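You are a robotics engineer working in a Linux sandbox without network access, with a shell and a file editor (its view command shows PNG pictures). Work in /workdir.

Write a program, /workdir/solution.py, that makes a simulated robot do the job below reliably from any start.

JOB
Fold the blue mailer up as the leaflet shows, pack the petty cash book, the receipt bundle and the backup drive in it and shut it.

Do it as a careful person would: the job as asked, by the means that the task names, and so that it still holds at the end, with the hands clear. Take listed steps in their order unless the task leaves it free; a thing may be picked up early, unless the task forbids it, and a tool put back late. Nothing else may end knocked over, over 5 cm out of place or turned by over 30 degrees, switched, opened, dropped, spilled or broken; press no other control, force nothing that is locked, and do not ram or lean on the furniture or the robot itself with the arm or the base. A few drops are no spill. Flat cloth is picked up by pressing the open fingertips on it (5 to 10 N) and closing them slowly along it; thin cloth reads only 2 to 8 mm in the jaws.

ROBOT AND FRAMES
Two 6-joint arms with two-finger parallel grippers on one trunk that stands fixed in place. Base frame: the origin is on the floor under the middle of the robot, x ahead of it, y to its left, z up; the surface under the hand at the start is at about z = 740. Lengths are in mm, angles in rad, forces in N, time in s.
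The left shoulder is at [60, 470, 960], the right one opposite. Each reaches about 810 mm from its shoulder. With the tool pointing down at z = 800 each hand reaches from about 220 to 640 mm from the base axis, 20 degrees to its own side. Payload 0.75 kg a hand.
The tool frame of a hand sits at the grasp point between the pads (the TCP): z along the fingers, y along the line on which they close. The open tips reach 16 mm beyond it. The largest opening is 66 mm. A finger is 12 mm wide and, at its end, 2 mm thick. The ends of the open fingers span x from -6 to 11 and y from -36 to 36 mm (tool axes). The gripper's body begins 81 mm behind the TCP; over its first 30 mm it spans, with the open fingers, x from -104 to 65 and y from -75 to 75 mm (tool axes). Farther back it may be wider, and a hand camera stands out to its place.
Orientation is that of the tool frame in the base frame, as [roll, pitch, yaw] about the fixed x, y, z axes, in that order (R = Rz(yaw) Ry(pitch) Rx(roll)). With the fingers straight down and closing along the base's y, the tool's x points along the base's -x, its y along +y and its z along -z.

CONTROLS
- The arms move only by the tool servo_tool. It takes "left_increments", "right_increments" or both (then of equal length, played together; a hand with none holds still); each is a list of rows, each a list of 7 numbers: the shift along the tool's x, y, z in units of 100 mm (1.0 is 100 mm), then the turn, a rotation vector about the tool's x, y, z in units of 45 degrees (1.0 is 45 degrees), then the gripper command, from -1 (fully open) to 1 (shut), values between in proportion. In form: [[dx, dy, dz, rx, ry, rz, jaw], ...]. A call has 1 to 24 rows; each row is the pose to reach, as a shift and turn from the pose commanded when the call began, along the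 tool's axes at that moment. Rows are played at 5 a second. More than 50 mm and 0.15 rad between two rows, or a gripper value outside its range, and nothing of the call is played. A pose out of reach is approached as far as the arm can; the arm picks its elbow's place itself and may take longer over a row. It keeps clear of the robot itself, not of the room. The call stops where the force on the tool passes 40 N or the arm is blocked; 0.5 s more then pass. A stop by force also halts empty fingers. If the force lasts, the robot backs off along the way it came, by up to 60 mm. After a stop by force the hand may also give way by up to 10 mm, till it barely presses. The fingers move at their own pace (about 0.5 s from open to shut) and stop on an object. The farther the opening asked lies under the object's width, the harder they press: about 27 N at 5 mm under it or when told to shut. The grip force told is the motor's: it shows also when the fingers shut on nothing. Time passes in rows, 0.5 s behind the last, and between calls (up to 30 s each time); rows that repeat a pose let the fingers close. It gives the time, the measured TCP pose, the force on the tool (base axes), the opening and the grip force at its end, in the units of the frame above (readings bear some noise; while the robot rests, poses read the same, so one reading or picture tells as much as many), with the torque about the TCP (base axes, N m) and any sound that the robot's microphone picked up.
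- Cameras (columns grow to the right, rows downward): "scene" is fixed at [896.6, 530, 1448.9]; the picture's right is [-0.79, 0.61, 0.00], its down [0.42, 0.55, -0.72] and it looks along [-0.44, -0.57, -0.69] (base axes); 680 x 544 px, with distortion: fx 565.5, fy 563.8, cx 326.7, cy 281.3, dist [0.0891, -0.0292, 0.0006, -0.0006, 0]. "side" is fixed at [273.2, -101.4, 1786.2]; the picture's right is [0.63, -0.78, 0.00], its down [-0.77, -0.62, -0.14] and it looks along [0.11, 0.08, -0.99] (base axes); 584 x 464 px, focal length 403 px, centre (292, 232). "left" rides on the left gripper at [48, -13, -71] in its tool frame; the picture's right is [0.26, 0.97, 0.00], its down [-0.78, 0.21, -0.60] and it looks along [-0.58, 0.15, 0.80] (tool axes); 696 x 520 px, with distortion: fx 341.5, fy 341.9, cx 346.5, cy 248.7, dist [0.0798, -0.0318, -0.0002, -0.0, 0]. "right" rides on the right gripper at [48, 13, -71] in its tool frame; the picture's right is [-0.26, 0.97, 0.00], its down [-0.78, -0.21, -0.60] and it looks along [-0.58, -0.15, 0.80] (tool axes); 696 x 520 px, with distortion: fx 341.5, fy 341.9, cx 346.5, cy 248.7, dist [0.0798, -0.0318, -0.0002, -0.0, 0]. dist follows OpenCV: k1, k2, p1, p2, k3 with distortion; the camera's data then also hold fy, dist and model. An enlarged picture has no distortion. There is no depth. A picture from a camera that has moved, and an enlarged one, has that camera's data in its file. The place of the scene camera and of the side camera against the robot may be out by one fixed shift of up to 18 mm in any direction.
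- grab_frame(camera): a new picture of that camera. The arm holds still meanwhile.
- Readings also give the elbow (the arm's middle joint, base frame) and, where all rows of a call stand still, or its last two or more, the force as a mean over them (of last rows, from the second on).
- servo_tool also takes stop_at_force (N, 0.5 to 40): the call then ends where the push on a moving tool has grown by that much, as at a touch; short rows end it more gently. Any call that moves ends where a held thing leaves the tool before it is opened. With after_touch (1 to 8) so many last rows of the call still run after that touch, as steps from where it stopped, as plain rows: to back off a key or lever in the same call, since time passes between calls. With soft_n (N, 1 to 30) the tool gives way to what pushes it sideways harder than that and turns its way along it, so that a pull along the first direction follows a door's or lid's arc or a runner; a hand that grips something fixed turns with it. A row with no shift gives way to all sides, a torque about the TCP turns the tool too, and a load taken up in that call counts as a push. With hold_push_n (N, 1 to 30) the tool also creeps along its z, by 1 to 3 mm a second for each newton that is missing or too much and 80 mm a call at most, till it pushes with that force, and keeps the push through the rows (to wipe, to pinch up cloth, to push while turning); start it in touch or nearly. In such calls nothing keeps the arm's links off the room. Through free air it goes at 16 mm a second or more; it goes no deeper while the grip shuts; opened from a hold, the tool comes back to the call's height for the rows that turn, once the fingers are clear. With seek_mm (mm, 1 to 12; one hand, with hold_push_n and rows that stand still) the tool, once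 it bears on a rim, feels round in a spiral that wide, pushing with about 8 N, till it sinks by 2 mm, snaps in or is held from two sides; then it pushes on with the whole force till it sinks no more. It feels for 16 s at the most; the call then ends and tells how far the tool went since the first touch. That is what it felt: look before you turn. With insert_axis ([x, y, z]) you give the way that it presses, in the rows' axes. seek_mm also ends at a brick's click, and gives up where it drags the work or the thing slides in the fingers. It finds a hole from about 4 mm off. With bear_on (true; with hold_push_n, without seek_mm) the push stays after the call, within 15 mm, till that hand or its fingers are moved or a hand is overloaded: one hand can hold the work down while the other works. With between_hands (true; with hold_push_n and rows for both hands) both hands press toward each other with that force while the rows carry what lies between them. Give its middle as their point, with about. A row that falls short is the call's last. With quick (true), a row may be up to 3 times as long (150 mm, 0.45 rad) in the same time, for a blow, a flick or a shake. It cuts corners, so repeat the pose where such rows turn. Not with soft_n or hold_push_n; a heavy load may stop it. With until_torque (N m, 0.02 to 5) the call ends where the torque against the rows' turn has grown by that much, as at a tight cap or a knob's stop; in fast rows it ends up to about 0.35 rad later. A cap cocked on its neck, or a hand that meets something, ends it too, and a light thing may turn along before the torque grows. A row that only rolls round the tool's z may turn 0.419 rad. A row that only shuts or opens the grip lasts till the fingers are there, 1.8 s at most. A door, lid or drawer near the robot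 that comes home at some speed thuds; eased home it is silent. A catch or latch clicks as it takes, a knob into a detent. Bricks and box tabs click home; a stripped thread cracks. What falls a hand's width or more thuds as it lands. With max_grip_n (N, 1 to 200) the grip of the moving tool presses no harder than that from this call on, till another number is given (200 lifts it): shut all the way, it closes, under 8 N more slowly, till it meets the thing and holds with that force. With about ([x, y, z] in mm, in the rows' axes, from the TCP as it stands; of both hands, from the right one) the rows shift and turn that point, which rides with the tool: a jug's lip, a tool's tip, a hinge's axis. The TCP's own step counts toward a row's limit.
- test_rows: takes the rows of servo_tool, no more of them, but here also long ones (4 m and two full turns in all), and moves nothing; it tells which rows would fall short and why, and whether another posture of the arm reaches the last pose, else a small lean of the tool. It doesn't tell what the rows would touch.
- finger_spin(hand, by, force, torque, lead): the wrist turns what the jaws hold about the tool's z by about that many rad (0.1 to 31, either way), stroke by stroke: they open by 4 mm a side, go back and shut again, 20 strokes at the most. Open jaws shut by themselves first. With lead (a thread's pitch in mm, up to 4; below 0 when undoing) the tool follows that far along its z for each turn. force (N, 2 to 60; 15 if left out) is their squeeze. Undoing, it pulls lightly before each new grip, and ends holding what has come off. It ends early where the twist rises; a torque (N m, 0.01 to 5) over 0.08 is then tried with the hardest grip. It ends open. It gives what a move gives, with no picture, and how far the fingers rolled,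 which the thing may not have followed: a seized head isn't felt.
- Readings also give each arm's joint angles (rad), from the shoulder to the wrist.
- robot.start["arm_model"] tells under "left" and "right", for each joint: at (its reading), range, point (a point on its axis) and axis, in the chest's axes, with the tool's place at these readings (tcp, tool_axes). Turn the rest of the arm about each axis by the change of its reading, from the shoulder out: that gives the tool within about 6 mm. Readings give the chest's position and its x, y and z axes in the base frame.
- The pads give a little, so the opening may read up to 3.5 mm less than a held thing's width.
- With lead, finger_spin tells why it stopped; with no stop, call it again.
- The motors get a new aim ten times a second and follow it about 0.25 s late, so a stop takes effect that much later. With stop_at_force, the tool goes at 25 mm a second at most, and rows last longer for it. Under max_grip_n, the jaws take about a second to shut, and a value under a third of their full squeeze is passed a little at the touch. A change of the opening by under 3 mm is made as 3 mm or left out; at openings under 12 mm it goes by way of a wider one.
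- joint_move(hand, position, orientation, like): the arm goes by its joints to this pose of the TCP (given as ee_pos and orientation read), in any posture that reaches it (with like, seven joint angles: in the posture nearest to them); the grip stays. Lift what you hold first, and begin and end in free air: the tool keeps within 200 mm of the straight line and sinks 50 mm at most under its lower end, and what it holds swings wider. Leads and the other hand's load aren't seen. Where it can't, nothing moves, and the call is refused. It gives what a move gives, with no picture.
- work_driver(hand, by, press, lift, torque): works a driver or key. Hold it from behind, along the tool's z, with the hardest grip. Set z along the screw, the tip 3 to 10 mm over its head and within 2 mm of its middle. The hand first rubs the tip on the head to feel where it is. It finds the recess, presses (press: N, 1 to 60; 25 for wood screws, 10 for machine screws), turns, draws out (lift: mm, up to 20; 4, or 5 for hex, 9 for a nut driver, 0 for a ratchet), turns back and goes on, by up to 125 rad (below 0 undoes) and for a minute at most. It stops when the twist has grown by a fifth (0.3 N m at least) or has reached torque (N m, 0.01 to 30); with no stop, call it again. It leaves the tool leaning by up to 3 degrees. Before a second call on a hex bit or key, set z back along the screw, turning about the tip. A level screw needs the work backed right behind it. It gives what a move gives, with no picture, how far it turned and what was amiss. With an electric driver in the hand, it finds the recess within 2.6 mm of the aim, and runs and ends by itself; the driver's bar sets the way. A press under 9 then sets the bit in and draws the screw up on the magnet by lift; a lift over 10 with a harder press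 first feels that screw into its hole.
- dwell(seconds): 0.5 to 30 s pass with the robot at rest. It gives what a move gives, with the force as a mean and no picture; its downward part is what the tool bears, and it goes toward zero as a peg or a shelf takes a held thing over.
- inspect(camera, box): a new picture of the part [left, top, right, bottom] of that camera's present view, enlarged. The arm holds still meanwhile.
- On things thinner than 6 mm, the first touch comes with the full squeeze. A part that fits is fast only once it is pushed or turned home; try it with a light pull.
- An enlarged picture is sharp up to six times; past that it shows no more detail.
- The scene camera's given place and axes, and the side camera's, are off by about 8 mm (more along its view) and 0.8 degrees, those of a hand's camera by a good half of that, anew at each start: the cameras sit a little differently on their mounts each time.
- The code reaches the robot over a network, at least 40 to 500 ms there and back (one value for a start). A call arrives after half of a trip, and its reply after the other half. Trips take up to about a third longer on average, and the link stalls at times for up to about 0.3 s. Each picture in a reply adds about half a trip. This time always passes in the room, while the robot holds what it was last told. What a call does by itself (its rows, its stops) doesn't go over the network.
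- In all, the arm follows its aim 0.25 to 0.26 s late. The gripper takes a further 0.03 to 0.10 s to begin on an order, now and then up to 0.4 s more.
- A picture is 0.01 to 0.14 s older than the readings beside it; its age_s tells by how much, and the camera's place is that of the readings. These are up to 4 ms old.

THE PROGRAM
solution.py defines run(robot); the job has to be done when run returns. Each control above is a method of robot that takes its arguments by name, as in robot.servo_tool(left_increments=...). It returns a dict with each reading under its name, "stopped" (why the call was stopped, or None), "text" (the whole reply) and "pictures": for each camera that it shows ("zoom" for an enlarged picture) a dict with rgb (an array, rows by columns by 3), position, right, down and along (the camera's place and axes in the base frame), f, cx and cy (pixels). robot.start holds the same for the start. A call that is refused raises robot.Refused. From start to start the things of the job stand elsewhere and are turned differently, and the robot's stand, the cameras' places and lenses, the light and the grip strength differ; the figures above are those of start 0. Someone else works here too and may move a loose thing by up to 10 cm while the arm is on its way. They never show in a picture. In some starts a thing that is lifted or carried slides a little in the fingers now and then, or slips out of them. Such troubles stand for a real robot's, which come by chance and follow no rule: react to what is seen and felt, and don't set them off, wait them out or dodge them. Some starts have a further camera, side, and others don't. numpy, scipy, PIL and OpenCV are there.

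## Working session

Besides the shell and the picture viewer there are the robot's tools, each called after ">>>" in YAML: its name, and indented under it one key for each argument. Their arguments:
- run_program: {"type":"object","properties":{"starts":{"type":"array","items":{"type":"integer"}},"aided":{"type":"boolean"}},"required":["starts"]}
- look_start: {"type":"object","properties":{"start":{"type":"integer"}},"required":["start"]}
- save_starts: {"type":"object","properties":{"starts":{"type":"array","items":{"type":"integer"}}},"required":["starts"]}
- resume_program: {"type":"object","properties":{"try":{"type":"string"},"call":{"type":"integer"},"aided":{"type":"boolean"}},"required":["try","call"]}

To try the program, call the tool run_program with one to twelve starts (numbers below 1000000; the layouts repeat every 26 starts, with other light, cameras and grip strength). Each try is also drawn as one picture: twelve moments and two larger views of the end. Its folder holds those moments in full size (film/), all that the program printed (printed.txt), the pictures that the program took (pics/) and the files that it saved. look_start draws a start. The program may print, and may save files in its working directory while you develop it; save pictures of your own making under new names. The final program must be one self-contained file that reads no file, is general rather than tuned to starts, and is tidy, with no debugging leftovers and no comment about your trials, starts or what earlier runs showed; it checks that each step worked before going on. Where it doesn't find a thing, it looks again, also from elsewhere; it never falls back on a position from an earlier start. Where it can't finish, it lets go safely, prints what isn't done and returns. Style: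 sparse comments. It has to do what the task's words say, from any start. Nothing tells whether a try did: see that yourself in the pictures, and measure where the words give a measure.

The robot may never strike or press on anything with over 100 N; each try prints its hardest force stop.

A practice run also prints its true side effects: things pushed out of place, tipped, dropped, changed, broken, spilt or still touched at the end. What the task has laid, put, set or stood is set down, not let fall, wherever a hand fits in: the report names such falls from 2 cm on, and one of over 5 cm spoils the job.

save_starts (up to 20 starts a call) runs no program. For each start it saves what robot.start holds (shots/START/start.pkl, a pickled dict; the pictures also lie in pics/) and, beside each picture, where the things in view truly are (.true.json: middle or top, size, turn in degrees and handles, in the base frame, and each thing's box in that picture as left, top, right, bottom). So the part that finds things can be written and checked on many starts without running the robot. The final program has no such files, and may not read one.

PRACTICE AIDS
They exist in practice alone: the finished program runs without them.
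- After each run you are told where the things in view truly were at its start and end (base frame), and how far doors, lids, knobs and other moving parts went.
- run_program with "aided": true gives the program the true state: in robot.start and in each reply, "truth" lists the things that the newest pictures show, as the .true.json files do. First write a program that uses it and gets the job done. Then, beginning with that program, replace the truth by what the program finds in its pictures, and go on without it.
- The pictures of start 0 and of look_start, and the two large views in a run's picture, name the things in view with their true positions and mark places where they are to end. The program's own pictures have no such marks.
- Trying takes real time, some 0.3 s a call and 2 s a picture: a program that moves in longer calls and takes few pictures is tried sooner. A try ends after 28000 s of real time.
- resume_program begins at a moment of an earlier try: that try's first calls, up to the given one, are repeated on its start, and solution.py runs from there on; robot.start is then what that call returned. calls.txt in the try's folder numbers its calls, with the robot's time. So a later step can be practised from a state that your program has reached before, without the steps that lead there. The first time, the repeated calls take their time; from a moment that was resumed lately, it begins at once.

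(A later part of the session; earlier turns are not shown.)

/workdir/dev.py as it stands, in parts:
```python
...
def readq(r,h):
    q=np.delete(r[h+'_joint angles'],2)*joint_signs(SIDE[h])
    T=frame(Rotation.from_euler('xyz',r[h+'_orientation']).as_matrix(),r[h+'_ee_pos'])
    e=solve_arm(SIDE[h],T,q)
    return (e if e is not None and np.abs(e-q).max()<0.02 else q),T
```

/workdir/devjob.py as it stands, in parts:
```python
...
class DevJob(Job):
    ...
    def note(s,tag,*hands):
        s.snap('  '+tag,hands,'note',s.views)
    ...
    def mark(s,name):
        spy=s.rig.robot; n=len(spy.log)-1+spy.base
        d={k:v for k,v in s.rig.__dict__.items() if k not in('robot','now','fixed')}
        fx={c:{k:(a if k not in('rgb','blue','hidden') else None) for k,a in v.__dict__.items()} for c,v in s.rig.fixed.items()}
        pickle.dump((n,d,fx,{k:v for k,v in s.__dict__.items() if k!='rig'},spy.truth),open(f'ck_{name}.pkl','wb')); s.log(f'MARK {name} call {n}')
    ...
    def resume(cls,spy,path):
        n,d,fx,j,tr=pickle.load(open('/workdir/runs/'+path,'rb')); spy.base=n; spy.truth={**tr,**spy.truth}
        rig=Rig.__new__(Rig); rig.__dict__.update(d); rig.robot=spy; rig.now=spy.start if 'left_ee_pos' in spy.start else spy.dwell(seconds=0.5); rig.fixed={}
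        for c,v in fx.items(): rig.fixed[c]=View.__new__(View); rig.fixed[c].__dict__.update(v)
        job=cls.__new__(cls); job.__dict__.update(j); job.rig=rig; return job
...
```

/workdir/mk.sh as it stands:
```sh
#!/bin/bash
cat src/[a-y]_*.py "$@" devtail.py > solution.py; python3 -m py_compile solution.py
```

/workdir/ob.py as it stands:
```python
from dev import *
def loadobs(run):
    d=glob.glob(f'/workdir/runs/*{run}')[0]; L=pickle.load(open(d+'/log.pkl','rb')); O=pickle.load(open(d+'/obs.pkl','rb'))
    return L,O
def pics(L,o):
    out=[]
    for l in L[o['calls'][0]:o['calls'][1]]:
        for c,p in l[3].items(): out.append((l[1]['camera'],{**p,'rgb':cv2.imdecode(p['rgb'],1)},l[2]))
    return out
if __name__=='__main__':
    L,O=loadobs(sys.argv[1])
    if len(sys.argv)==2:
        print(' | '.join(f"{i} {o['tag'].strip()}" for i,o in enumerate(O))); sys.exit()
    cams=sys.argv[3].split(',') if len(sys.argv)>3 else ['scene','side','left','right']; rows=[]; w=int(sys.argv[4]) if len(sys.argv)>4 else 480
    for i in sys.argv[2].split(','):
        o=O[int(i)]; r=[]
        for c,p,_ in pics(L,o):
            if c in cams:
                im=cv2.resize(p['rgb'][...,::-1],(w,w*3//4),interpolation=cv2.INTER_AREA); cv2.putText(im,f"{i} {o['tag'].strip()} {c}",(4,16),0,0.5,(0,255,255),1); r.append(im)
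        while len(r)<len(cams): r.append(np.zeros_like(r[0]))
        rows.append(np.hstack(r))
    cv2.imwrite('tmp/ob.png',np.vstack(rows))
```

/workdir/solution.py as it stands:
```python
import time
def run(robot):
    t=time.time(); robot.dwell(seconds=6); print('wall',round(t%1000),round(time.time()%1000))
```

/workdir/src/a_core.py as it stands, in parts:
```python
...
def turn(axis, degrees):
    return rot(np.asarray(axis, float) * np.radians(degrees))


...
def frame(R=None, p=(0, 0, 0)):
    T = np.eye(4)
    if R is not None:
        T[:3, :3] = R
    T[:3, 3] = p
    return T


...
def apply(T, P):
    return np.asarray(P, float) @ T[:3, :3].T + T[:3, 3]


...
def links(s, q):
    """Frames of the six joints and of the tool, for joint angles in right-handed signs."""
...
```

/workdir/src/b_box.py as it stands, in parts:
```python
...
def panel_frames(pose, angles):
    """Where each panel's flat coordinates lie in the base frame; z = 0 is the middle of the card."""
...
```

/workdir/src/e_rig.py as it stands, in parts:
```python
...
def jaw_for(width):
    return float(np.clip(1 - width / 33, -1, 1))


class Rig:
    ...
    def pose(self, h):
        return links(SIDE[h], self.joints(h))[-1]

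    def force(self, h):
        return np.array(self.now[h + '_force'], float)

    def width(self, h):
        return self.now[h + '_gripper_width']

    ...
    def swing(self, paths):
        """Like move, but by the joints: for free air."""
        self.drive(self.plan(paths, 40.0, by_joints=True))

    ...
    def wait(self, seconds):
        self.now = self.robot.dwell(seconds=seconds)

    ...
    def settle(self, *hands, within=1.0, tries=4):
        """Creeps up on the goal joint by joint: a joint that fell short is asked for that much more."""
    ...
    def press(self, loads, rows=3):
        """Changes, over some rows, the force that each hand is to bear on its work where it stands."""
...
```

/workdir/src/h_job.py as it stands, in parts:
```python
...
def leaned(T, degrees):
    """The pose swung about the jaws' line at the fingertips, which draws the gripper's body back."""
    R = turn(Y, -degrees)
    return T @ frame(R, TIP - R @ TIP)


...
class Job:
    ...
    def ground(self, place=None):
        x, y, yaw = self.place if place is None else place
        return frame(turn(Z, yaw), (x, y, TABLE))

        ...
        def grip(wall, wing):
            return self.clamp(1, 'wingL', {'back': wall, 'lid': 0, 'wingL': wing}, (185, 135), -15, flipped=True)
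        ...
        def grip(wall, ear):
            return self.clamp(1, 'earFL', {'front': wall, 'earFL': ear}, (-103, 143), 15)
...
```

```bash
cd /workdir && cat > tmp/t4.py <<'E'
import sys; sys.path.insert(0,'/workdir')
from ob import *
for run in sys.argv[2:]:
    L,O=loadobs(run); print('##',run)
    for a,o in zip(O,O[1:]):
        if o['tag'].strip()=='pried' and a['tag']=='pry':
            h='right' if a['holder']==1 else 'left'; s=SIDE[h]; P=a['place']+a['gauge']; W=inv(frame(turn(Z,P[2]),(*P[:2],TABLE))); out=[]
            for l in L[a['calls'][1]:o['calls'][0]]:
                r=l[2]; q,_=readq(r,h); T=links(s,q+np.radians(o['error'][h][:6]))[-1]; w=r[h+'_gripper_width']
                p=apply(W@T,TIP+Y*s*w/2); out.append(f"({abs(p[1]):.0f},{p[2]:.1f},w{w:.0f},F{r[h+'_force'][2]:.0f})")
            k=max(('wingL','earFL','topR'),key=lambda k:o['angles'][k]-a['angles'][k])
            if sys.argv[1]=='all' or abs(p[0]-208)<20: print(f"{k}={o['angles'][k]:.0f}",' '.join(out[-7:]))
E
python3 tmp/t4.py all 036_start0 036_start3 036_start4 036_start13 036_start17 036_start2 036_start15
```

```text
## 036_start0
wingL=0 (163,10.3,w66,F2) (164,-0.1,w66,F7) (164,0.0,w66,F-1) (155,1.7,w38,F-0) (155,0.6,w35,F4) (155,-0.1,w34,F8) (134,29.6,w17,F-3)
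wingL=0 (164,7.0,w66,F-3) (164,-0.1,w66,F8) (164,0.4,w66,F-1) (156,2.0,w36,F-0) (156,1.4,w36,F6) (156,0.0,w36,F10) (123,34.2,w0,F-3)
wingL=24 (165,8.9,w66,F-4) (163,-0.2,w66,F2) (163,0.5,w66,F0) (156,2.4,w42,F-1) (156,0.4,w39,F4) (157,-0.3,w39,F8) (152,23.5,w34,F-4)
earFL=48 (173,9.3,w66,F-3) (172,-0.2,w66,F12) (172,-0.3,w66,F3) (166,0.2,w47,F1) (166,-0.1,w47,F16) (166,-0.2,w46,F17) (147,45.2,w39,F0)
## 036_start3
wingL=0 (164,10.9,w66,F2) (164,1.2,w66,F10) (164,1.0,w66,F3) (155,2.4,w40,F-2) (155,1.4,w41,F5) (155,1.4,w41,F15) (132,33.5,w20,F-3)
wingL=0 (163,9.0,w66,F1) (163,1.6,w66,F8) (163,1.3,w66,F0) (155,2.2,w39,F-1) (155,1.5,w39,F5) (155,1.5,w39,F10) (129,33.7,w12,F-3)
wingL=2 (164,9.8,w66,F2) (163,1.4,w66,F6) (163,1.2,w66,F1) (155,2.1,w38,F-0) (155,1.5,w34,F8) (155,1.8,w33,F17) (130,34.8,w13,F-3)
wingL=26 (163,8.5,w66,F1) (160,1.3,w66,F10) (160,1.1,w66,F-0) (155,1.3,w46,F-1) (155,1.1,w40,F2) (155,1.2,w40,F1) (149,26.6,w35,F-4)
earFL=48 (173,9.9,w65,F-4) (172,0.7,w66,F9) (172,0.6,w65,F-1) (166,1.2,w46,F-0) (166,0.8,w46,F15) (166,0.8,w46,F20) (145,47.0,w37,F1)
## 036_start4
wingL=0 (163,9.7,w66,F3) (163,-0.7,w66,F7) (163,-0.1,w66,F-1) (131,4.7,w0,F-0) (131,2.1,w0,F3) (131,1.9,w0,F10) (125,29.6,w0,F-4)
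wingL=0 (163,10.8,w66,F-3) (162,-0.5,w66,F2) (162,2.0,w66,F-1) (129,5.5,w0,F-1) (130,2.3,w0,F1) (130,2.0,w0,F10) (124,32.3,w0,F-2)
wingL=26 (162,10.0,w66,F-4) (162,-0.8,w66,F4) (161,1.9,w66,F-1) (157,1.9,w48,F0) (157,0.2,w41,F2) (157,-0.7,w38,F6) (151,25.0,w34,F-4)
earFL=50 (172,8.7,w66,F-4) (170,-0.2,w66,F8) (170,-0.2,w66,F-1) (166,0.2,w52,F-1) (166,-0.3,w44,F10) (166,-0.3,w41,F18) (144,47.5,w37,F0)
topR=38 (258,2.5,w66,F16) (258,2.8,w66,F-0) (253,3.8,w52,F-0) (253,2.9,w52,F11) (252,2.8,w52,F16) (228,55.8,w48,F-3) (225,57.8,w48,F-2)
## 036_start13
wingL=0 (164,9.4,w66,F-4) (165,-0.7,w66,F7) (165,-0.7,w66,F-0) (157,0.8,w46,F-0) (157,-0.5,w46,F6) (157,-0.5,w46,F9) (131,31.1,w17,F-2)
wingL=3 (164,9.9,w66,F-3) (164,-0.6,w66,F7) (164,-0.7,w66,F-1) (156,0.6,w42,F-1) (156,-0.4,w43,F7) (156,-0.5,w43,F12) (134,32.7,w22,F-2)
wingL=28 (164,9.8,w66,F3) (165,-0.7,w66,F9) (165,-0.7,w66,F0) (156,0.8,w41,F-1) (156,-0.7,w41,F7) (156,-0.7,w41,F11) (150,24.9,w38,F-4)
earFL=50 (172,10.8,w66,F-4) (170,0.4,w66,F6) (170,0.3,w66,F0) (165,0.7,w54,F-0) (165,0.0,w44,F7) (165,0.0,w44,F12) (146,46.9,w41,F-1)
## 036_start17
wingL=0 (162,8.6,w66,F-3) (163,0.7,w66,F10) (162,1.2,w66,F-0) (156,1.0,w39,F-1) (156,0.8,w39,F6) (155,0.7,w39,F9) (122,34.6,w0,F-3)
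earFL=0 (165,10.1,w66,F-4) (164,0.6,w66,F7) (165,1.6,w66,F0) (137,5.8,w11,F0) (132,3.5,w0,F5) (132,3.3,w0,F11) (123,33.4,w0,F-2)
wingL=26 (163,8.8,w66,F2) (163,0.6,w66,F7) (163,0.9,w66,F-1) (156,1.4,w44,F-2) (156,0.9,w36,F4) (156,0.7,w36,F4) (150,26.5,w33,F-4)
earFL=46 (173,9.3,w66,F-4) (176,1.0,w66,F14) (176,1.1,w66,F2) (167,2.0,w46,F-2) (167,0.9,w46,F13) (167,0.8,w46,F19) (149,46.0,w46,F2)
topR=39 (260,1.3,w66,F10) (260,1.0,w66,F-0) (250,1.9,w40,F-0) (250,0.9,w40,F6) (250,0.9,w40,F11) (222,56.9,w40,F-1) (219,59.5,w40,F-2)
## 036_start2
wingL=25 (163,9.6,w66,F-3) (164,1.2,w66,F8) (164,1.2,w66,F-1) (155,1.6,w35,F4) (154,1.9,w32,F6) (154,1.7,w32,F12) (149,26.3,w32,F-3)
earFL=48 (174,9.6,w66,F-3) (175,1.5,w66,F14) (175,1.4,w66,F2) (165,1.5,w39,F0) (165,1.4,w39,F10) (165,1.4,w39,F15) (145,48.2,w39,F0)
topR=38 (257,0.8,w66,F8) (257,0.8,w66,F0) (251,1.9,w48,F-1) (251,0.9,w48,F12) (251,0.8,w45,F15) (225,56.1,w41,F-2) (222,58.4,w41,F-2)
## 036_start15
wingL=27 (164,8.0,w66,F0) (162,1.6,w66,F5) (162,1.8,w66,F-2) (156,1.6,w39,F-2) (156,2.3,w35,F-2) (156,2.4,w32,F1) (149,28.2,w32,F-6)
earFL=47 (172,7.6,w66,F-3) (175,0.4,w66,F18) (175,0.5,w66,F1) (168,0.7,w46,F-1) (168,0.3,w47,F20) (168,0.2,w47,F21) (149,45.5,w44,F4)
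```

```bash
cd /workdir
cat > e18.py <<'E'
def experiment(robot):
    job=DevJob.resume(robot,'036_start2/ck_priedR.pkl'); rig=job.rig; s=-1; h='right'; k='R'
    def jaws(v,z,tilt,gap): return leaned(job.at(s,(-22,v,z),-90,tilt,0,-gap/2),16),jaw_for(gap)
    def N(tag):
        job.note(tag,h); a=robot.obs[-1]['angles']; w=rig.width(h); T=inv(job.ground())@rig.pose(h)
        print(tag,[a[n] for n in('outerR','topR','innerR','front','back','earFR','earBR')],[apply(T,TIP+Y*j*w/2)[1:] for j in(1,-1)],rig.force(h).round(),rig.now[h+'_finger_force'],[l for l in rig.now['text'].split('\n') if 'sound' in l or 'heard' in l])
    def G(*way,step=6): rig.go(h,*[jaws(*p) for p in way],step=step); N(str(way[-1]))
    frames=panel_frames(frame(None,Z*2.1),job.angles); v,z=apply(frames['inner'+k],(0,s*251.5,0))[1:]*(s,1)
    rig.swing({h:[jaws(v+20,z+45,48,0)]}); rig.go(h,jaws(v+16,max(z-18,5),48,0),step=15); rig.settle(h,tries=1)
    G((v,max(z-18,5),48,0),(222,37,48,0),(197,63,48,0),(169,86,48,0),(140,100,44,0),(112,103,36,0))
    G((88,99,24,0),(70,90,10,0))
    G((62,79,-4,0))
    G((62,78,-9,38))
    G((62,74,0,38),(62,71,5,38))
    rig.press({h:-15*Z}); N('15N'); rig.wait(3); N('held')
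    job.mark('toppress')
    rig.press({h:0*Z})
    G((61,74,-6,38),(59,72,-5,58))
    G((58,66,10,57),(60,52,4,54))
    G((68,36,0,48),(80,26,0,36))
    G((92,24,0,22))
    rig.grip(h,SHUT); N('pinched'); rig.wait(2); N('pinched')
    G((94,26,0,22),(88,26,0,34),(88,100,0,34),step=15)
E
./mk.sh devjob.py e18.py
```

```text
(no output)
```

>>> resume_program:
  try: "036_start2"
  call: 401
  aided: true

```text
start 2: the program ran to its end; ended at 551 s after 51 calls; force stops 1, the hardest at 40 N; side effects: records is still touched; records right side is still touched; records right inner is still touched; picture: runs/039_start2/film.png
truly, at the start (base frame, mm): blue mailer middle [264.0, 54.0, 741.0], turned -69.0 degrees; petty cash book middle [600.0, -235.0, 748.0], turned 26.0 degrees; blue mailer inside top [268.0, 55.0, 743.0], turned -69.0 degrees; receipt bundle middle [402.0, -329.0, 748.0], turned -112.0 degrees; backup drive middle [633.0, 212.0, 748.0], turned -52.0 degrees; blue mailer back wall middle [358.0, 91.0, 741.0], turned to -0.0 degrees (shut 90.0, open 0.0); blue mailer left back ear middle [308.0, 216.0, 741.0], turned to 0.0 degrees (shut 90.0, open 0.0); blue mailer lid middle [451.0, 126.0, 741.0], turned to 0.0 degrees (shut 90.0, open 0.0); blue mailer left outer wall middle [212.0, 187.0, 741.0], turned to 0.0 degrees (shut 90.0, open 0.0); blue mailer left lid wing middle [407.0, 242.0, 741.0], turned to 0.0 degrees (shut 90.0, open 0.0); blue mailer right back ear middle [406.0, -36.0, 741.0], turned to 0.0 degrees (shut 90.0, open 0.0); blue mailer left wall top middle [198.0, 223.0, 741.0], turned to 0.0 degrees (shut 90.0, open 0.0); blue mailer right lid wing middle [496.0, 12.0, 741.0], turned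 to 0.0 degrees (shut 90.0, open 0.0); blue mailer front wall middle [170.0, 17.0, 741.0], turned to 0.0 degrees (shut 90.0, open 0.0); blue mailer right outer wall middle [316.0, -79.0, 741.0], turned to 0.0 degrees (shut 90.0, open 0.0); blue mailer right inner wall middle [343.0, -149.0, 741.0], turned to 0.0 degrees (shut 90.0, open 0.0)
truly, at the end (base frame, mm): blue mailer middle [397.0, 7.0, 741.0], turned -87.0 degrees; petty cash book middle [430.0, -455.0, 748.0], turned 13.0 degrees; blue mailer inside top [401.0, 7.0, 743.0], turned -87.0 degrees; receipt bundle middle [288.0, -482.0, 748.0], turned -135.0 degrees; backup drive middle [422.0, 468.0, 748.0], turned -29.0 degrees; blue mailer right inner wall middle [400.0, -58.0, 811.0], turned to 20.0 degrees (shut 90.0, open 0.0); blue mailer right wall top middle [402.0, -95.0, 811.0], turned to 69.6 degrees (shut 90.0, open 0.0); blue mailer right front ear middle [353.0, -80.0, 777.0], turned to 133.2 degrees (shut 90.0, open 0.0); blue mailer left front ear middle [352.0, 112.0, 777.0], turned to 84.7 degrees (shut 90.0, open 0.0); blue mailer right outer wall middle [402.0, -100.0, 776.0], turned to 92.9 degrees (shut 90.0, open 0.0); blue mailer left back ear middle [434.0, 115.0, 779.0], turned to 85.9 degrees (shut 90.0, open 0.0); blue mailer front wall middle [327.0, 3.0, 776.0], turned to 84.5 degrees (shut 90.0, open 0.0); blue mailer right back ear middle [446.0, -84.0, 779.0], turned to 113.4 degrees (shut 90.0, open 0.0); blue mailer left outer wall middle [390.0, 149.0, 742.0], turned to 0.1 degrees (shut 90.0, open 0.0); blue mailer back wall middle [469.0, 10.0, 776.0], turned to 80.5 degrees (shut 90.0, open 0.0); blue mailer left wall top middle [389.0, 187.0, 742.0], turned to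 0.7 degrees (shut 90.0, open 0.0)
truly, parts that move: blue mailer back wall turns from 90 (shut) to 0 (open) degrees: -0 at the start, -0 to 143 on the way, 80.5 at the end; blue mailer left back ear turns from 90 (shut) to 0 (open) degrees: 0 at the start, -20.9 to 146.6 on the way, 85.9 at the end; blue mailer lid turns from 90 (shut) to 0 (open) degrees: 0 at the start, -1.6 to 2.6 on the way, 0.6 at the end; blue mailer left outer wall turns from 90 (shut) to 0 (open) degrees: 0 at the start, -0.4 to 0.1 on the way, 0.1 at the end; blue mailer left lid wing turns from 90 (shut) to 0 (open) degrees: 0 at the start, 0 to 43.4 on the way, 18.3 at the end; blue mailer right back ear turns from 90 (shut) to 0 (open) degrees: 0 at the start, -24.4 to 145.1 on the way, 113.4 at the end; blue mailer left wall top turns from 90 (shut) to 0 (open) degrees: 0 at the start, 0 to 1.2 on the way, 0.7 at the end; blue mailer right lid wing turns from 90 (shut) to 0 (open) degrees: 0 at the start, 0 to 0.1 on the way, 0 at the end
(112, 103, 36, 0) [71.8, 38.7, 12.2, 85.2, 77.7, 87.0, 84.8] [array([-113.8,  102.9]), array([-113.8,  102.9])] [-3. -5.  4.] 22.3 []
(70, 90, 10, 0) [90.7, 50.7, 16.0, 85.1, 77.8, 95.6, 95.6] [array([-73.1,  91.3]), array([-73.1,  91.3])] [-4. -9.  3.] 22.2 []
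(62, 79, -4, 0) [90.7, 63.8, 18.5, 85.1, 78.5, 95.9, 98.5] [array([-64.2,  81.3]), array([-64.2,  81.3])] [-3. -9.  3.] 22.2 []
(62, 78, -9, 38) [85.1, 69.9, 22.4, 85.1, 79.2, 88.9, 88.4] [array([-61.5,  78.5]), array([-99.2,  84.4])] [2. 2. 2.] 0.9 []
(62, 71, 5, 38) [87.9, 69.8, 16.7, 85.1, 79.3, 89.3, 93.6] [array([-59.4,  80.5]), array([-97.2,  76.8])] [2. 7. 4.] 0.0 []
15N [85.1, 72.0, 17.9, 85.1, 79.5, 88.9, 88.4] [array([-63.3,  80.4]), array([-100.7,   76.6])] [ 6.  6. 14.] 0.0 []
held [84.7, 73.0, 17.9, 85.1, 79.8, 88.8, 88.3] [array([-63.9,  80.2]), array([-101.1,   76.4])] [ 5.  5. 12.] 0.1 []
(59, 72, -5, 58) [85.4, 75.3, 19.1, 85.1, 80.7, 88.9, 88.9] [array([-57.5,  75.8]), array([-115.4,   80.5])] [4. 8. 1.] 0.7 []
(60, 52, 4, 54) [92.8, 70.2, 15.6, 84.5, 80.7, 131.5, 108.5] [array([-53. ,  76.5]), array([-106.8,   71.2])] [-15. -15.  26.] 3.8 []
^^^^^^^^^^^^^^^^^^^^^^^^
  File "solution.py", line 1288, in G
    def G(*way,step=6): rig.go(h,*[jaws(*p) for p in way],step=step); N(str(way[-1]))
                        ~~~~~~^^^^^^^^^^^^^^^^^^^^^^^^^^^^^^^^^^^^^^
  File "solution.py", line 566, in go
    self.move({h: list(path)}, **options)
    ~~~~~~~~~^^^^^^^^^^^^^^^^^^^^^^^^^^^^
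  File "solution.py", line 563, in move
    self.drive(self.plan(paths, step), **options)
    ~~~~~~~~~~^^^^^^^^^^^^^^^^^^^^^^^^^^^^^^^^^^^
  File "solution.py", line 548, in drive
    self.send(self.spread(paths), **options)
    ~~~~~~~~~^^^^^^^^^^^^^^^^^^^^^^^^^^^^^^^
  File "solution.py", line 505, in send
    raise Blocked(self.now['stopped'] or 'a pose was out of reach')
<run_path>.Blocked: stopped in row 4 (right hand): the force on the tool passed its limit at 40 N (the readings are from after the stop); the commanded pose is now the measured one
```

```bash
cd /workdir; python3 ob.py 039_start2; python3 ob.py 039_start2 2,3,6,8 scene,side,left,right 500
```

```text
0 (112, 103, 36, 0) | 1 (70, 90, 10, 0) | 2 (62, 79, -4, 0) | 3 (62, 78, -9, 38) | 4 (62, 71, 5, 38) | 5 15N | 6 held | 7 (59, 72, -5, 58) | 8 (60, 52, 4, 54)
```

View /workdir/tmp/ob.png

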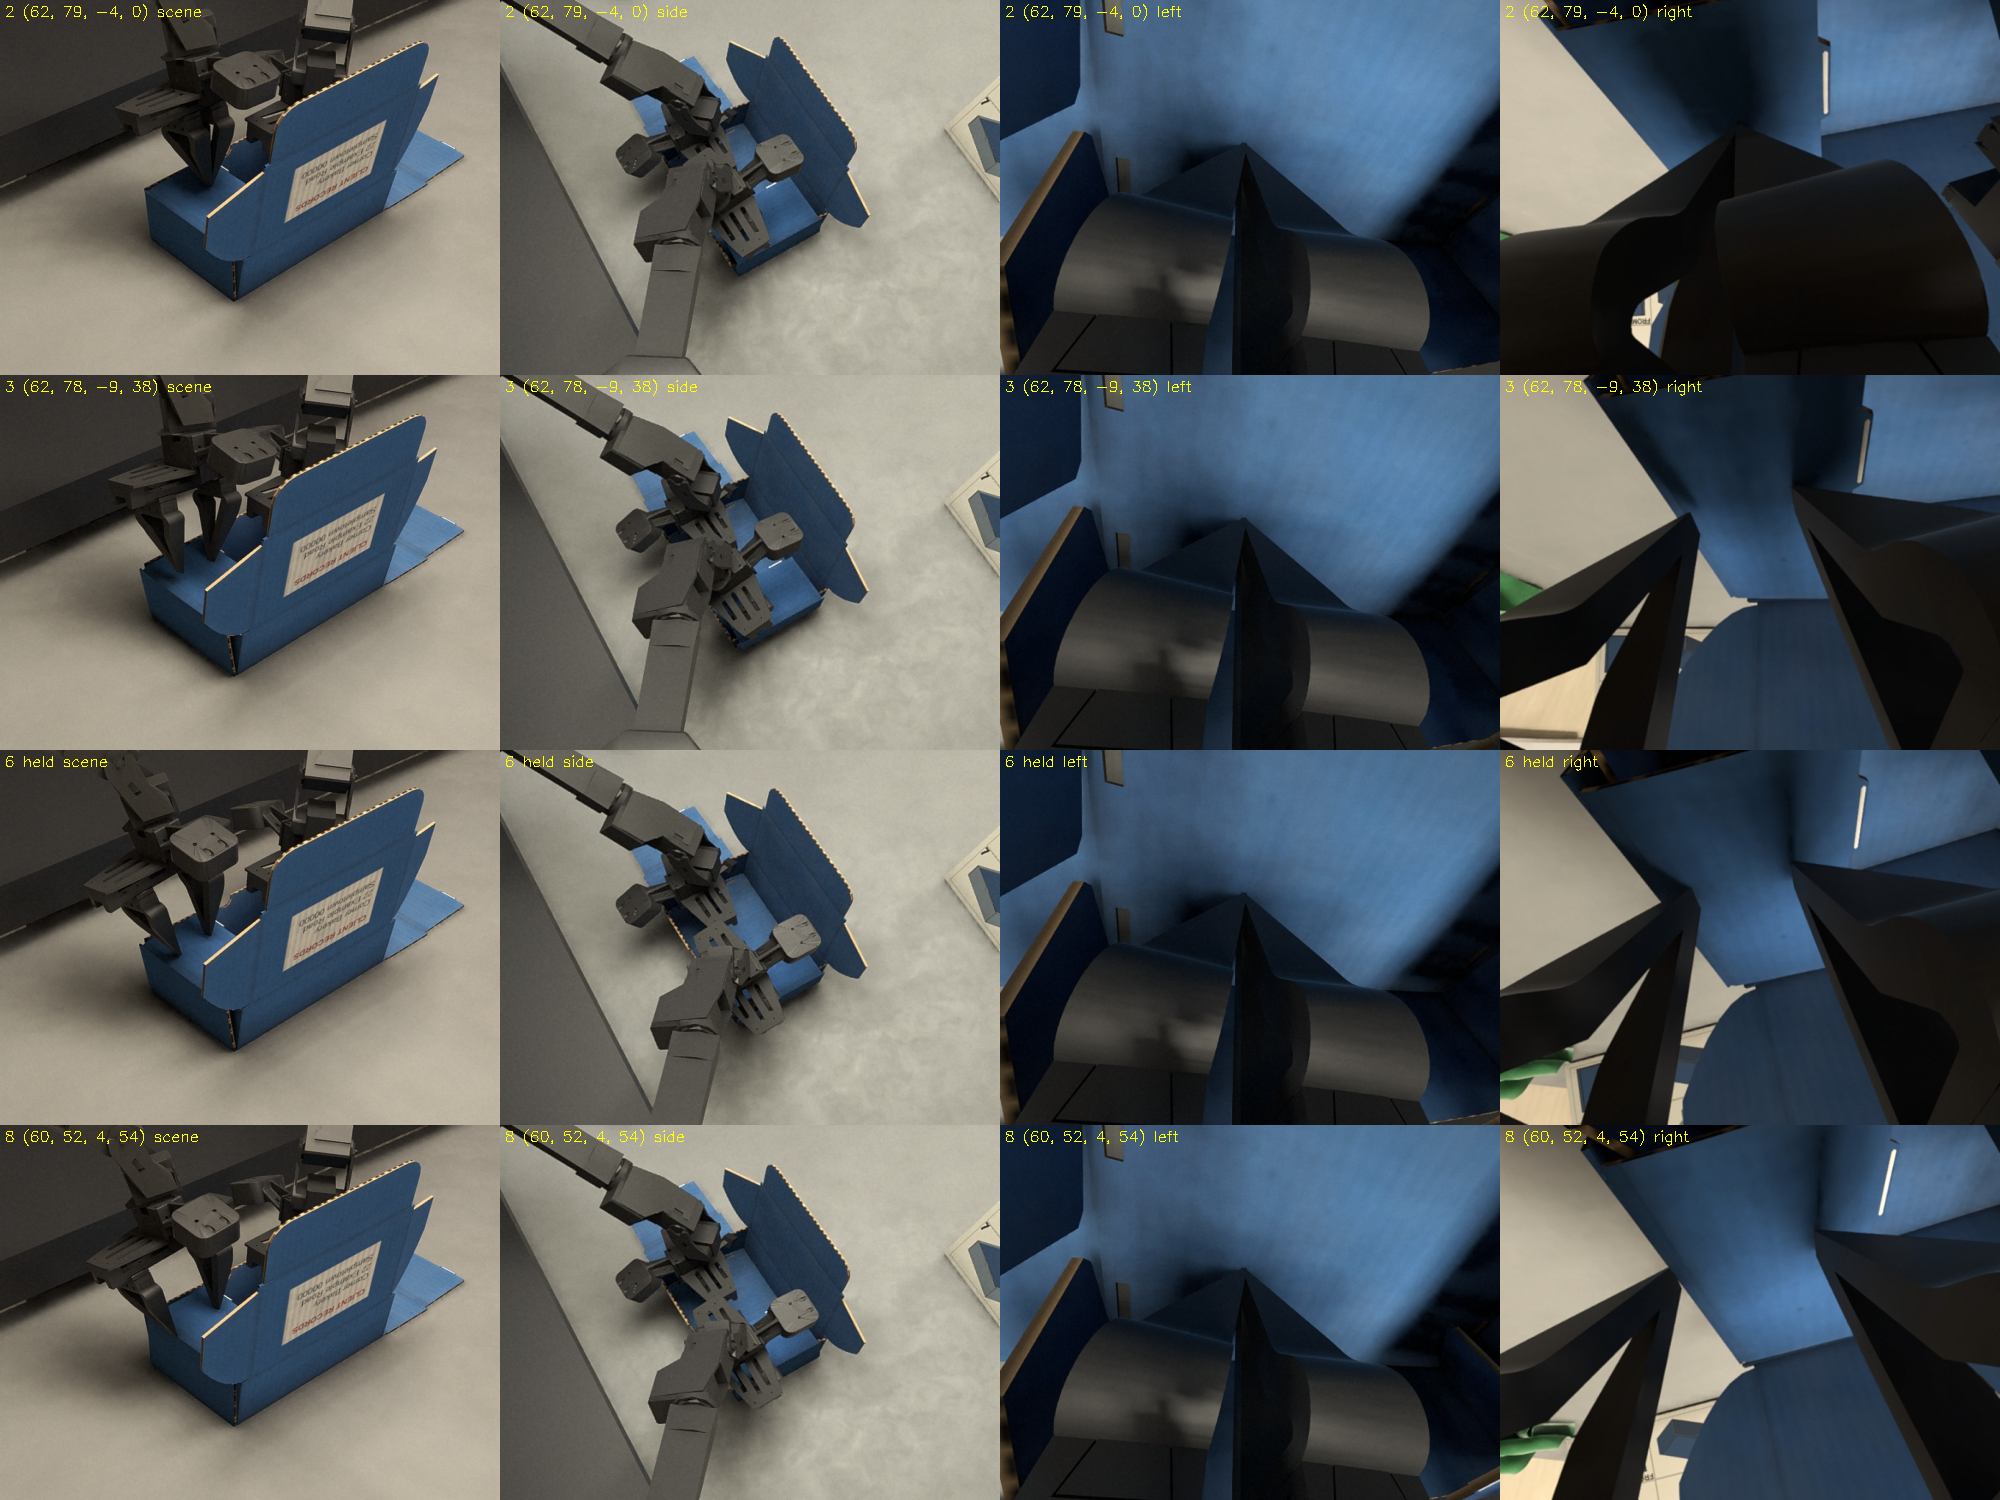

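```bash
cd /workdir && ls && wc -l src/*.py devjob.py e1[78].py && cat src/a_core.py src/b_box.py
```

```text
__pycache__
an1.py
an2.py
c1.py
c2.py
c3.py
c4.py
cal.pkl
cal1.py
cal2.py
cal3.py
chk.py
dev.py
devjob.py
devtail.py
dry.py
dump.py
e1.py
e10.py
e11.py
e12.py
e13.py
e14.py
e15.py
e16.py
e17.py
e18.py
e2.py
e3.py
e4.py
e5.py
e6.py
e7.py
e8.py
e9.py
fr.py
fr2.py
fr3.py
fr4.py
fr5.py
geo.py
hull.py
ks.py
lg.py
lib0.py
locals.json
mk.sh
mont.py
ob.py
opt.py
pics
plan.py
poses.json
runs
s1.py
s2.py
shots
sim2d.py
solution.py
src
st.py
start0
tmp
vis0.py
x_common.py
  141 src/a_core.py
   91 src/b_box.py
   79 src/c_view.py
  109 src/d_err.py
  224 src/e_rig.py
   48 src/g_cal.py
  508 src/h_job.py
   81 devjob.py
    3 e17.py
   23 e18.py
 1307 total
"""Folds a roll-end mailer with two arms, packs three things into it and shuts it."""
import cv2
import numpy as np
from scipy.optimize import least_squares
from scipy.spatial.transform import Rotation

HANDS = ('left', 'right')
SIDE = {'left': 1, 'right': -1}
HAND = {1: 'left', -1: 'right'}
X, Y, Z = np.eye(3)


class Failed(Exception):
    pass


class Blocked(Failed):
    pass


def vec(*a):
    return np.array(a, float)


def unit(v):
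    return np.asarray(v, float) / np.linalg.norm(v)


def cosd(a):
    return np.cos(np.radians(a))


def sind(a):
    return np.sin(np.radians(a))


def wrap(a, period=360.0):
    return (a + period / 2) % period - period / 2


def rot(w):
    return cv2.Rodrigues(np.asarray(w, float))[0]


def turn(axis, degrees):
    return rot(np.asarray(axis, float) * np.radians(degrees))


def rotvec(R):
    return Rotation.from_matrix(R).as_rotvec()


def frame(R=None, p=(0, 0, 0)):
    T = np.eye(4)
    if R is not None:
        T[:3, :3] = R
    T[:3, 3] = p
    return T


def inv(T):
    return frame(T[:3, :3].T, -T[:3, :3].T @ T[:3, 3])


def apply(T, P):
    return np.asarray(P, float) @ T[:3, :3].T + T[:3, 3]


def shift(T, d):
    return frame(None, d) @ T


def nudge(x):
    """Small rigid motion from a shift in mm and a rotation vector in degrees."""
    return frame(rot(np.radians(x[3:6])), x[:3])


def blend(A, B, t):
    return frame(A[:3, :3] @ rot(t * rotvec(A[:3, :3].T @ B[:3, :3])), A[:3, 3] + t * (B[:3, 3] - A[:3, 3]))


# ---------------------------------------------------------------- arm kinematics

UPPER, FORE, WRIST = np.hypot(59.55, 300), 300.0, 199.8
BEND = np.arctan2(59.55, 300)
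FLANGE = np.array([[0, 0, 1.0], [0, 1, 0], [-1, 0, 0]])
Q_LOW = vec(-3.054, -1.815, 0.035, -3.054, -1.832, -3.054)
Q_HIGH = vec(3.054, 1.221, 3.106, 3.054, 2.199, 3.054)


def joint_signs(s):
    return vec(-s, 1, 1, -s, 1, -s)


def links(s, q):
    """Frames of the six joints and of the tool, for joint angles in right-handed signs."""
    T = frame(rot(Z * q[0]), (60, 470 * s, 960))
    out = [T]
    for axis, angle, shift in ((Y, q[1], (0, 0, 0)), (Y, q[2] - np.pi / 2, (59.55, 0, 300)), (X, q[3], (200, 0, 0)),
                               (Y, q[4], (100, 0, 0)), (X, q[5], (0, 0, 0))):
        T = T @ frame(rot(axis * angle), shift)
        out.append(T)
    return out + [T @ frame(FLANGE, (WRIST, 0, 0))]


def solve_arm(s, T, near=None):
    """Joint angles for a tool pose (nearest to `near`), or None where the arm is too short."""
    w = T[:3, 3] - WRIST * T[:3, 2] - vec(60, 470 * s, 960)
    r, d = np.hypot(w[0], w[1]), np.linalg.norm(w)
    if d > UPPER + FORE - 1 or d < 80:
        return None
    shoulder = np.pi / 2 - np.arctan2(w[2], r) - np.arccos((UPPER ** 2 + d * d - FORE ** 2) / (2 * UPPER * d)) - BEND
    elbow = np.pi - np.arccos((UPPER ** 2 + FORE ** 2 - d * d) / (2 * UPPER * FORE)) + BEND
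    waist = np.arctan2(w[1], w[0])
    M = (rot(Z * waist) @ rot(Y * (shoulder + elbow - np.pi / 2))).T @ T[:3, :3] @ FLANGE.T
    options = []
    for k in (1, -1):
        options.append(vec(waist, shoulder, elbow, np.arctan2(k * M[1, 0], -k * M[2, 0]),
                           k * np.arccos(np.clip(M[0, 0], -1, 1)), np.arctan2(k * M[0, 1], k * M[0, 2])))
    if near is None:
        return options[0]
    for q in options:
        q[3::2] = near[3::2] + wrap(q[3::2] - near[3::2], 2 * np.pi)
    return min(options, key=lambda q: np.abs(q - near).sum())


def in_range(q, margin=0.03):
    return q is not None and bool(np.all(q > Q_LOW + margin) and np.all(q < Q_HIGH - margin))


def attitude(heading, tilt, spin):
    """Tool axes: turned by `spin` about the vertical, then the fingers swung by `tilt` from down toward `heading`."""
    return turn(vec(sind(heading), -cosd(heading), 0), tilt) @ turn(Z, spin) @ np.diag([-1.0, 1, -1])


def jacobian(s, q, point=None):
    """How the tool moves (mm at `point`, rad) with each joint."""
    F = links(s, q)
    point = F[-1][:3, 3] if point is None else point
    axes = [T[:3, k] for T, k in zip(F, (2, 1, 1, 0, 1, 0))]
    return np.array([np.r_[np.cross(a, point - T[:3, 3]), a] for a, T in zip(axes, F)]).T


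# ---------------------------------------------------------------- the mailer

TABLE, CARD = 740.0, 2.8
HALF_U, HALF_V, HEIGHT, LID = 66.5, 108.3, 68.8, 130.2


def arc(centre, radius, a0, a1, n=5):
    return [(centre[0] + radius * cosd(a), centre[1] + radius * sind(a)) for a in np.linspace(a0, a1, n)]


def mirrored(half):
    return half + [(u, -v) for u, v in half[::-1] if v]


def build_panels():
    """name: (parent, point on the crease, crease axis, outline) on the flat blank; u runs to the lid, v to the left."""
    panels = {
        'floor': (None, None, None, mirrored([(66.5, 108.3), (-66.5, 108.3)])),
        'front': ('floor', (-66.5, 0), Y, mirrored([(-66.5, 105.3), (-135.2, 105.3)] + arc((-135.2, 0), 10.5, 90, 0))),
        'back': ('floor', (66.5, 0), -Y, mirrored([(135.3, 105.3), (66.5, 105.3)])),
        'lid': ('back', (135.3, 0), -Y, mirrored([(265.5, 97.3), (135.3, 97.3)])),
        'tuck': ('lid', (265.5, 0), -Y, mirrored(arc((307.5, 73), 19.5, 0, 90) + [(265.5, 92.5)])),
    }
    ear = [(133.5, 105.3), (130.8, 143), (118, 167.5), (73, 167.5), (70, 164.5), (70, 105.3)]
    wing = [(258.5, 97.3), (236, 157.5), (192.5, 157.5), (177.3, 148.5), (163.7, 138.8), (150.5, 126.5), (141.3, 112.5),
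            (138, 97.3)]
    for s, k in ((1, 'L'), (-1, 'R')):
        for name, parent, crease, outline in (
                ('earB', 'back', 105, ear), ('earF', 'front', 105, [(-u, v) for u, v in ear]), ('wing', 'lid', 97, wing),
                ('outer', 'floor', 108.3, [(67.7, 108.3), (67.7, 177.5), (-67.7, 177.5), (-67.7, 108.3)]),
                ('top', 'outer' + k, 177.3, [(63.6, 177.5), (63.6, 184.2), (-63.6, 184.2), (-63.6, 177.5)]),
                ('inner', 'top' + k, 184.2, [(63.6, 184.2), (60.7, 251.5), (-60.7, 251.5), (-63.6, 184.2)])):
            panels[name + k] = (parent, (0, s * crease), s * X, [(u, s * v) for u, v in outline])
    for name, (parent, point, axis, outline) in panels.items():
        outline = np.array(outline, float)
        if cv2.contourArea(outline.astype(np.float32), True) < 0:
            outline = outline[::-1]
        panels[name] = (parent, None if point is None else vec(*point, 0), axis, outline)
    return panels


PANELS = build_panels()
CREASES = [name for name in PANELS if name != 'floor']


def panel_frames(pose, angles):
    """Where each panel's flat coordinates lie in the base frame; z = 0 is the middle of the card."""
    out = {'floor': pose}
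    for name in CREASES:
        parent, point, axis, _ = PANELS[name]
        R = turn(axis, angles.get(name, 0.0))
        out[name] = out[parent] @ frame(R, point - R @ point)
    return out


def on_table(x, y, yaw):
    return frame(turn(Z, yaw), (x, y, TABLE + CARD / 2))


def inside(outline, P):
    a, b = outline, np.roll(outline, -1, 0)
    u, v = P[:, :1], P[:, 1:2]
    spans = (a[:, 1] > v) != (b[:, 1] > v)
    cross = a[:, 0] + (v - a[:, 1]) * (b[:, 0] - a[:, 0]) / np.where(b[:, 1] == a[:, 1], 1, b[:, 1] - a[:, 1])
    return (spans & (u < cross)).sum(1) % 2 == 1


def rim_samples(outline, step):
    """Points along an outline, with their outward normals."""
    points, normals = [], []
    for a, b in zip(outline, np.roll(outline, -1, 0)):
        length = np.linalg.norm(b - a)
        n = max(1, int(round(length / step)))
        points += [a + (b - a) * (i + 0.5) / n for i in range(n)]
        normals += [vec(b[1] - a[1], a[0] - b[0]) / length] * n
    return np.pad(points, ((0, 0), (0, 1))), np.pad(normals, ((0, 0), (0, 1)))


def on_blank(P):
    return np.any([inside(p[3], P) for p in PANELS.values()], 0)


def blank_rim():
    points, normals = map(np.vstack, zip(*[rim_samples(p[3], 5) for p in PANELS.values()]))
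    free = ~on_blank(points + 2 * normals) & ~on_blank(points + 5 * normals)
    return points[free], normals[free]


RIM, RIM_NORMALS = blank_rim()
```

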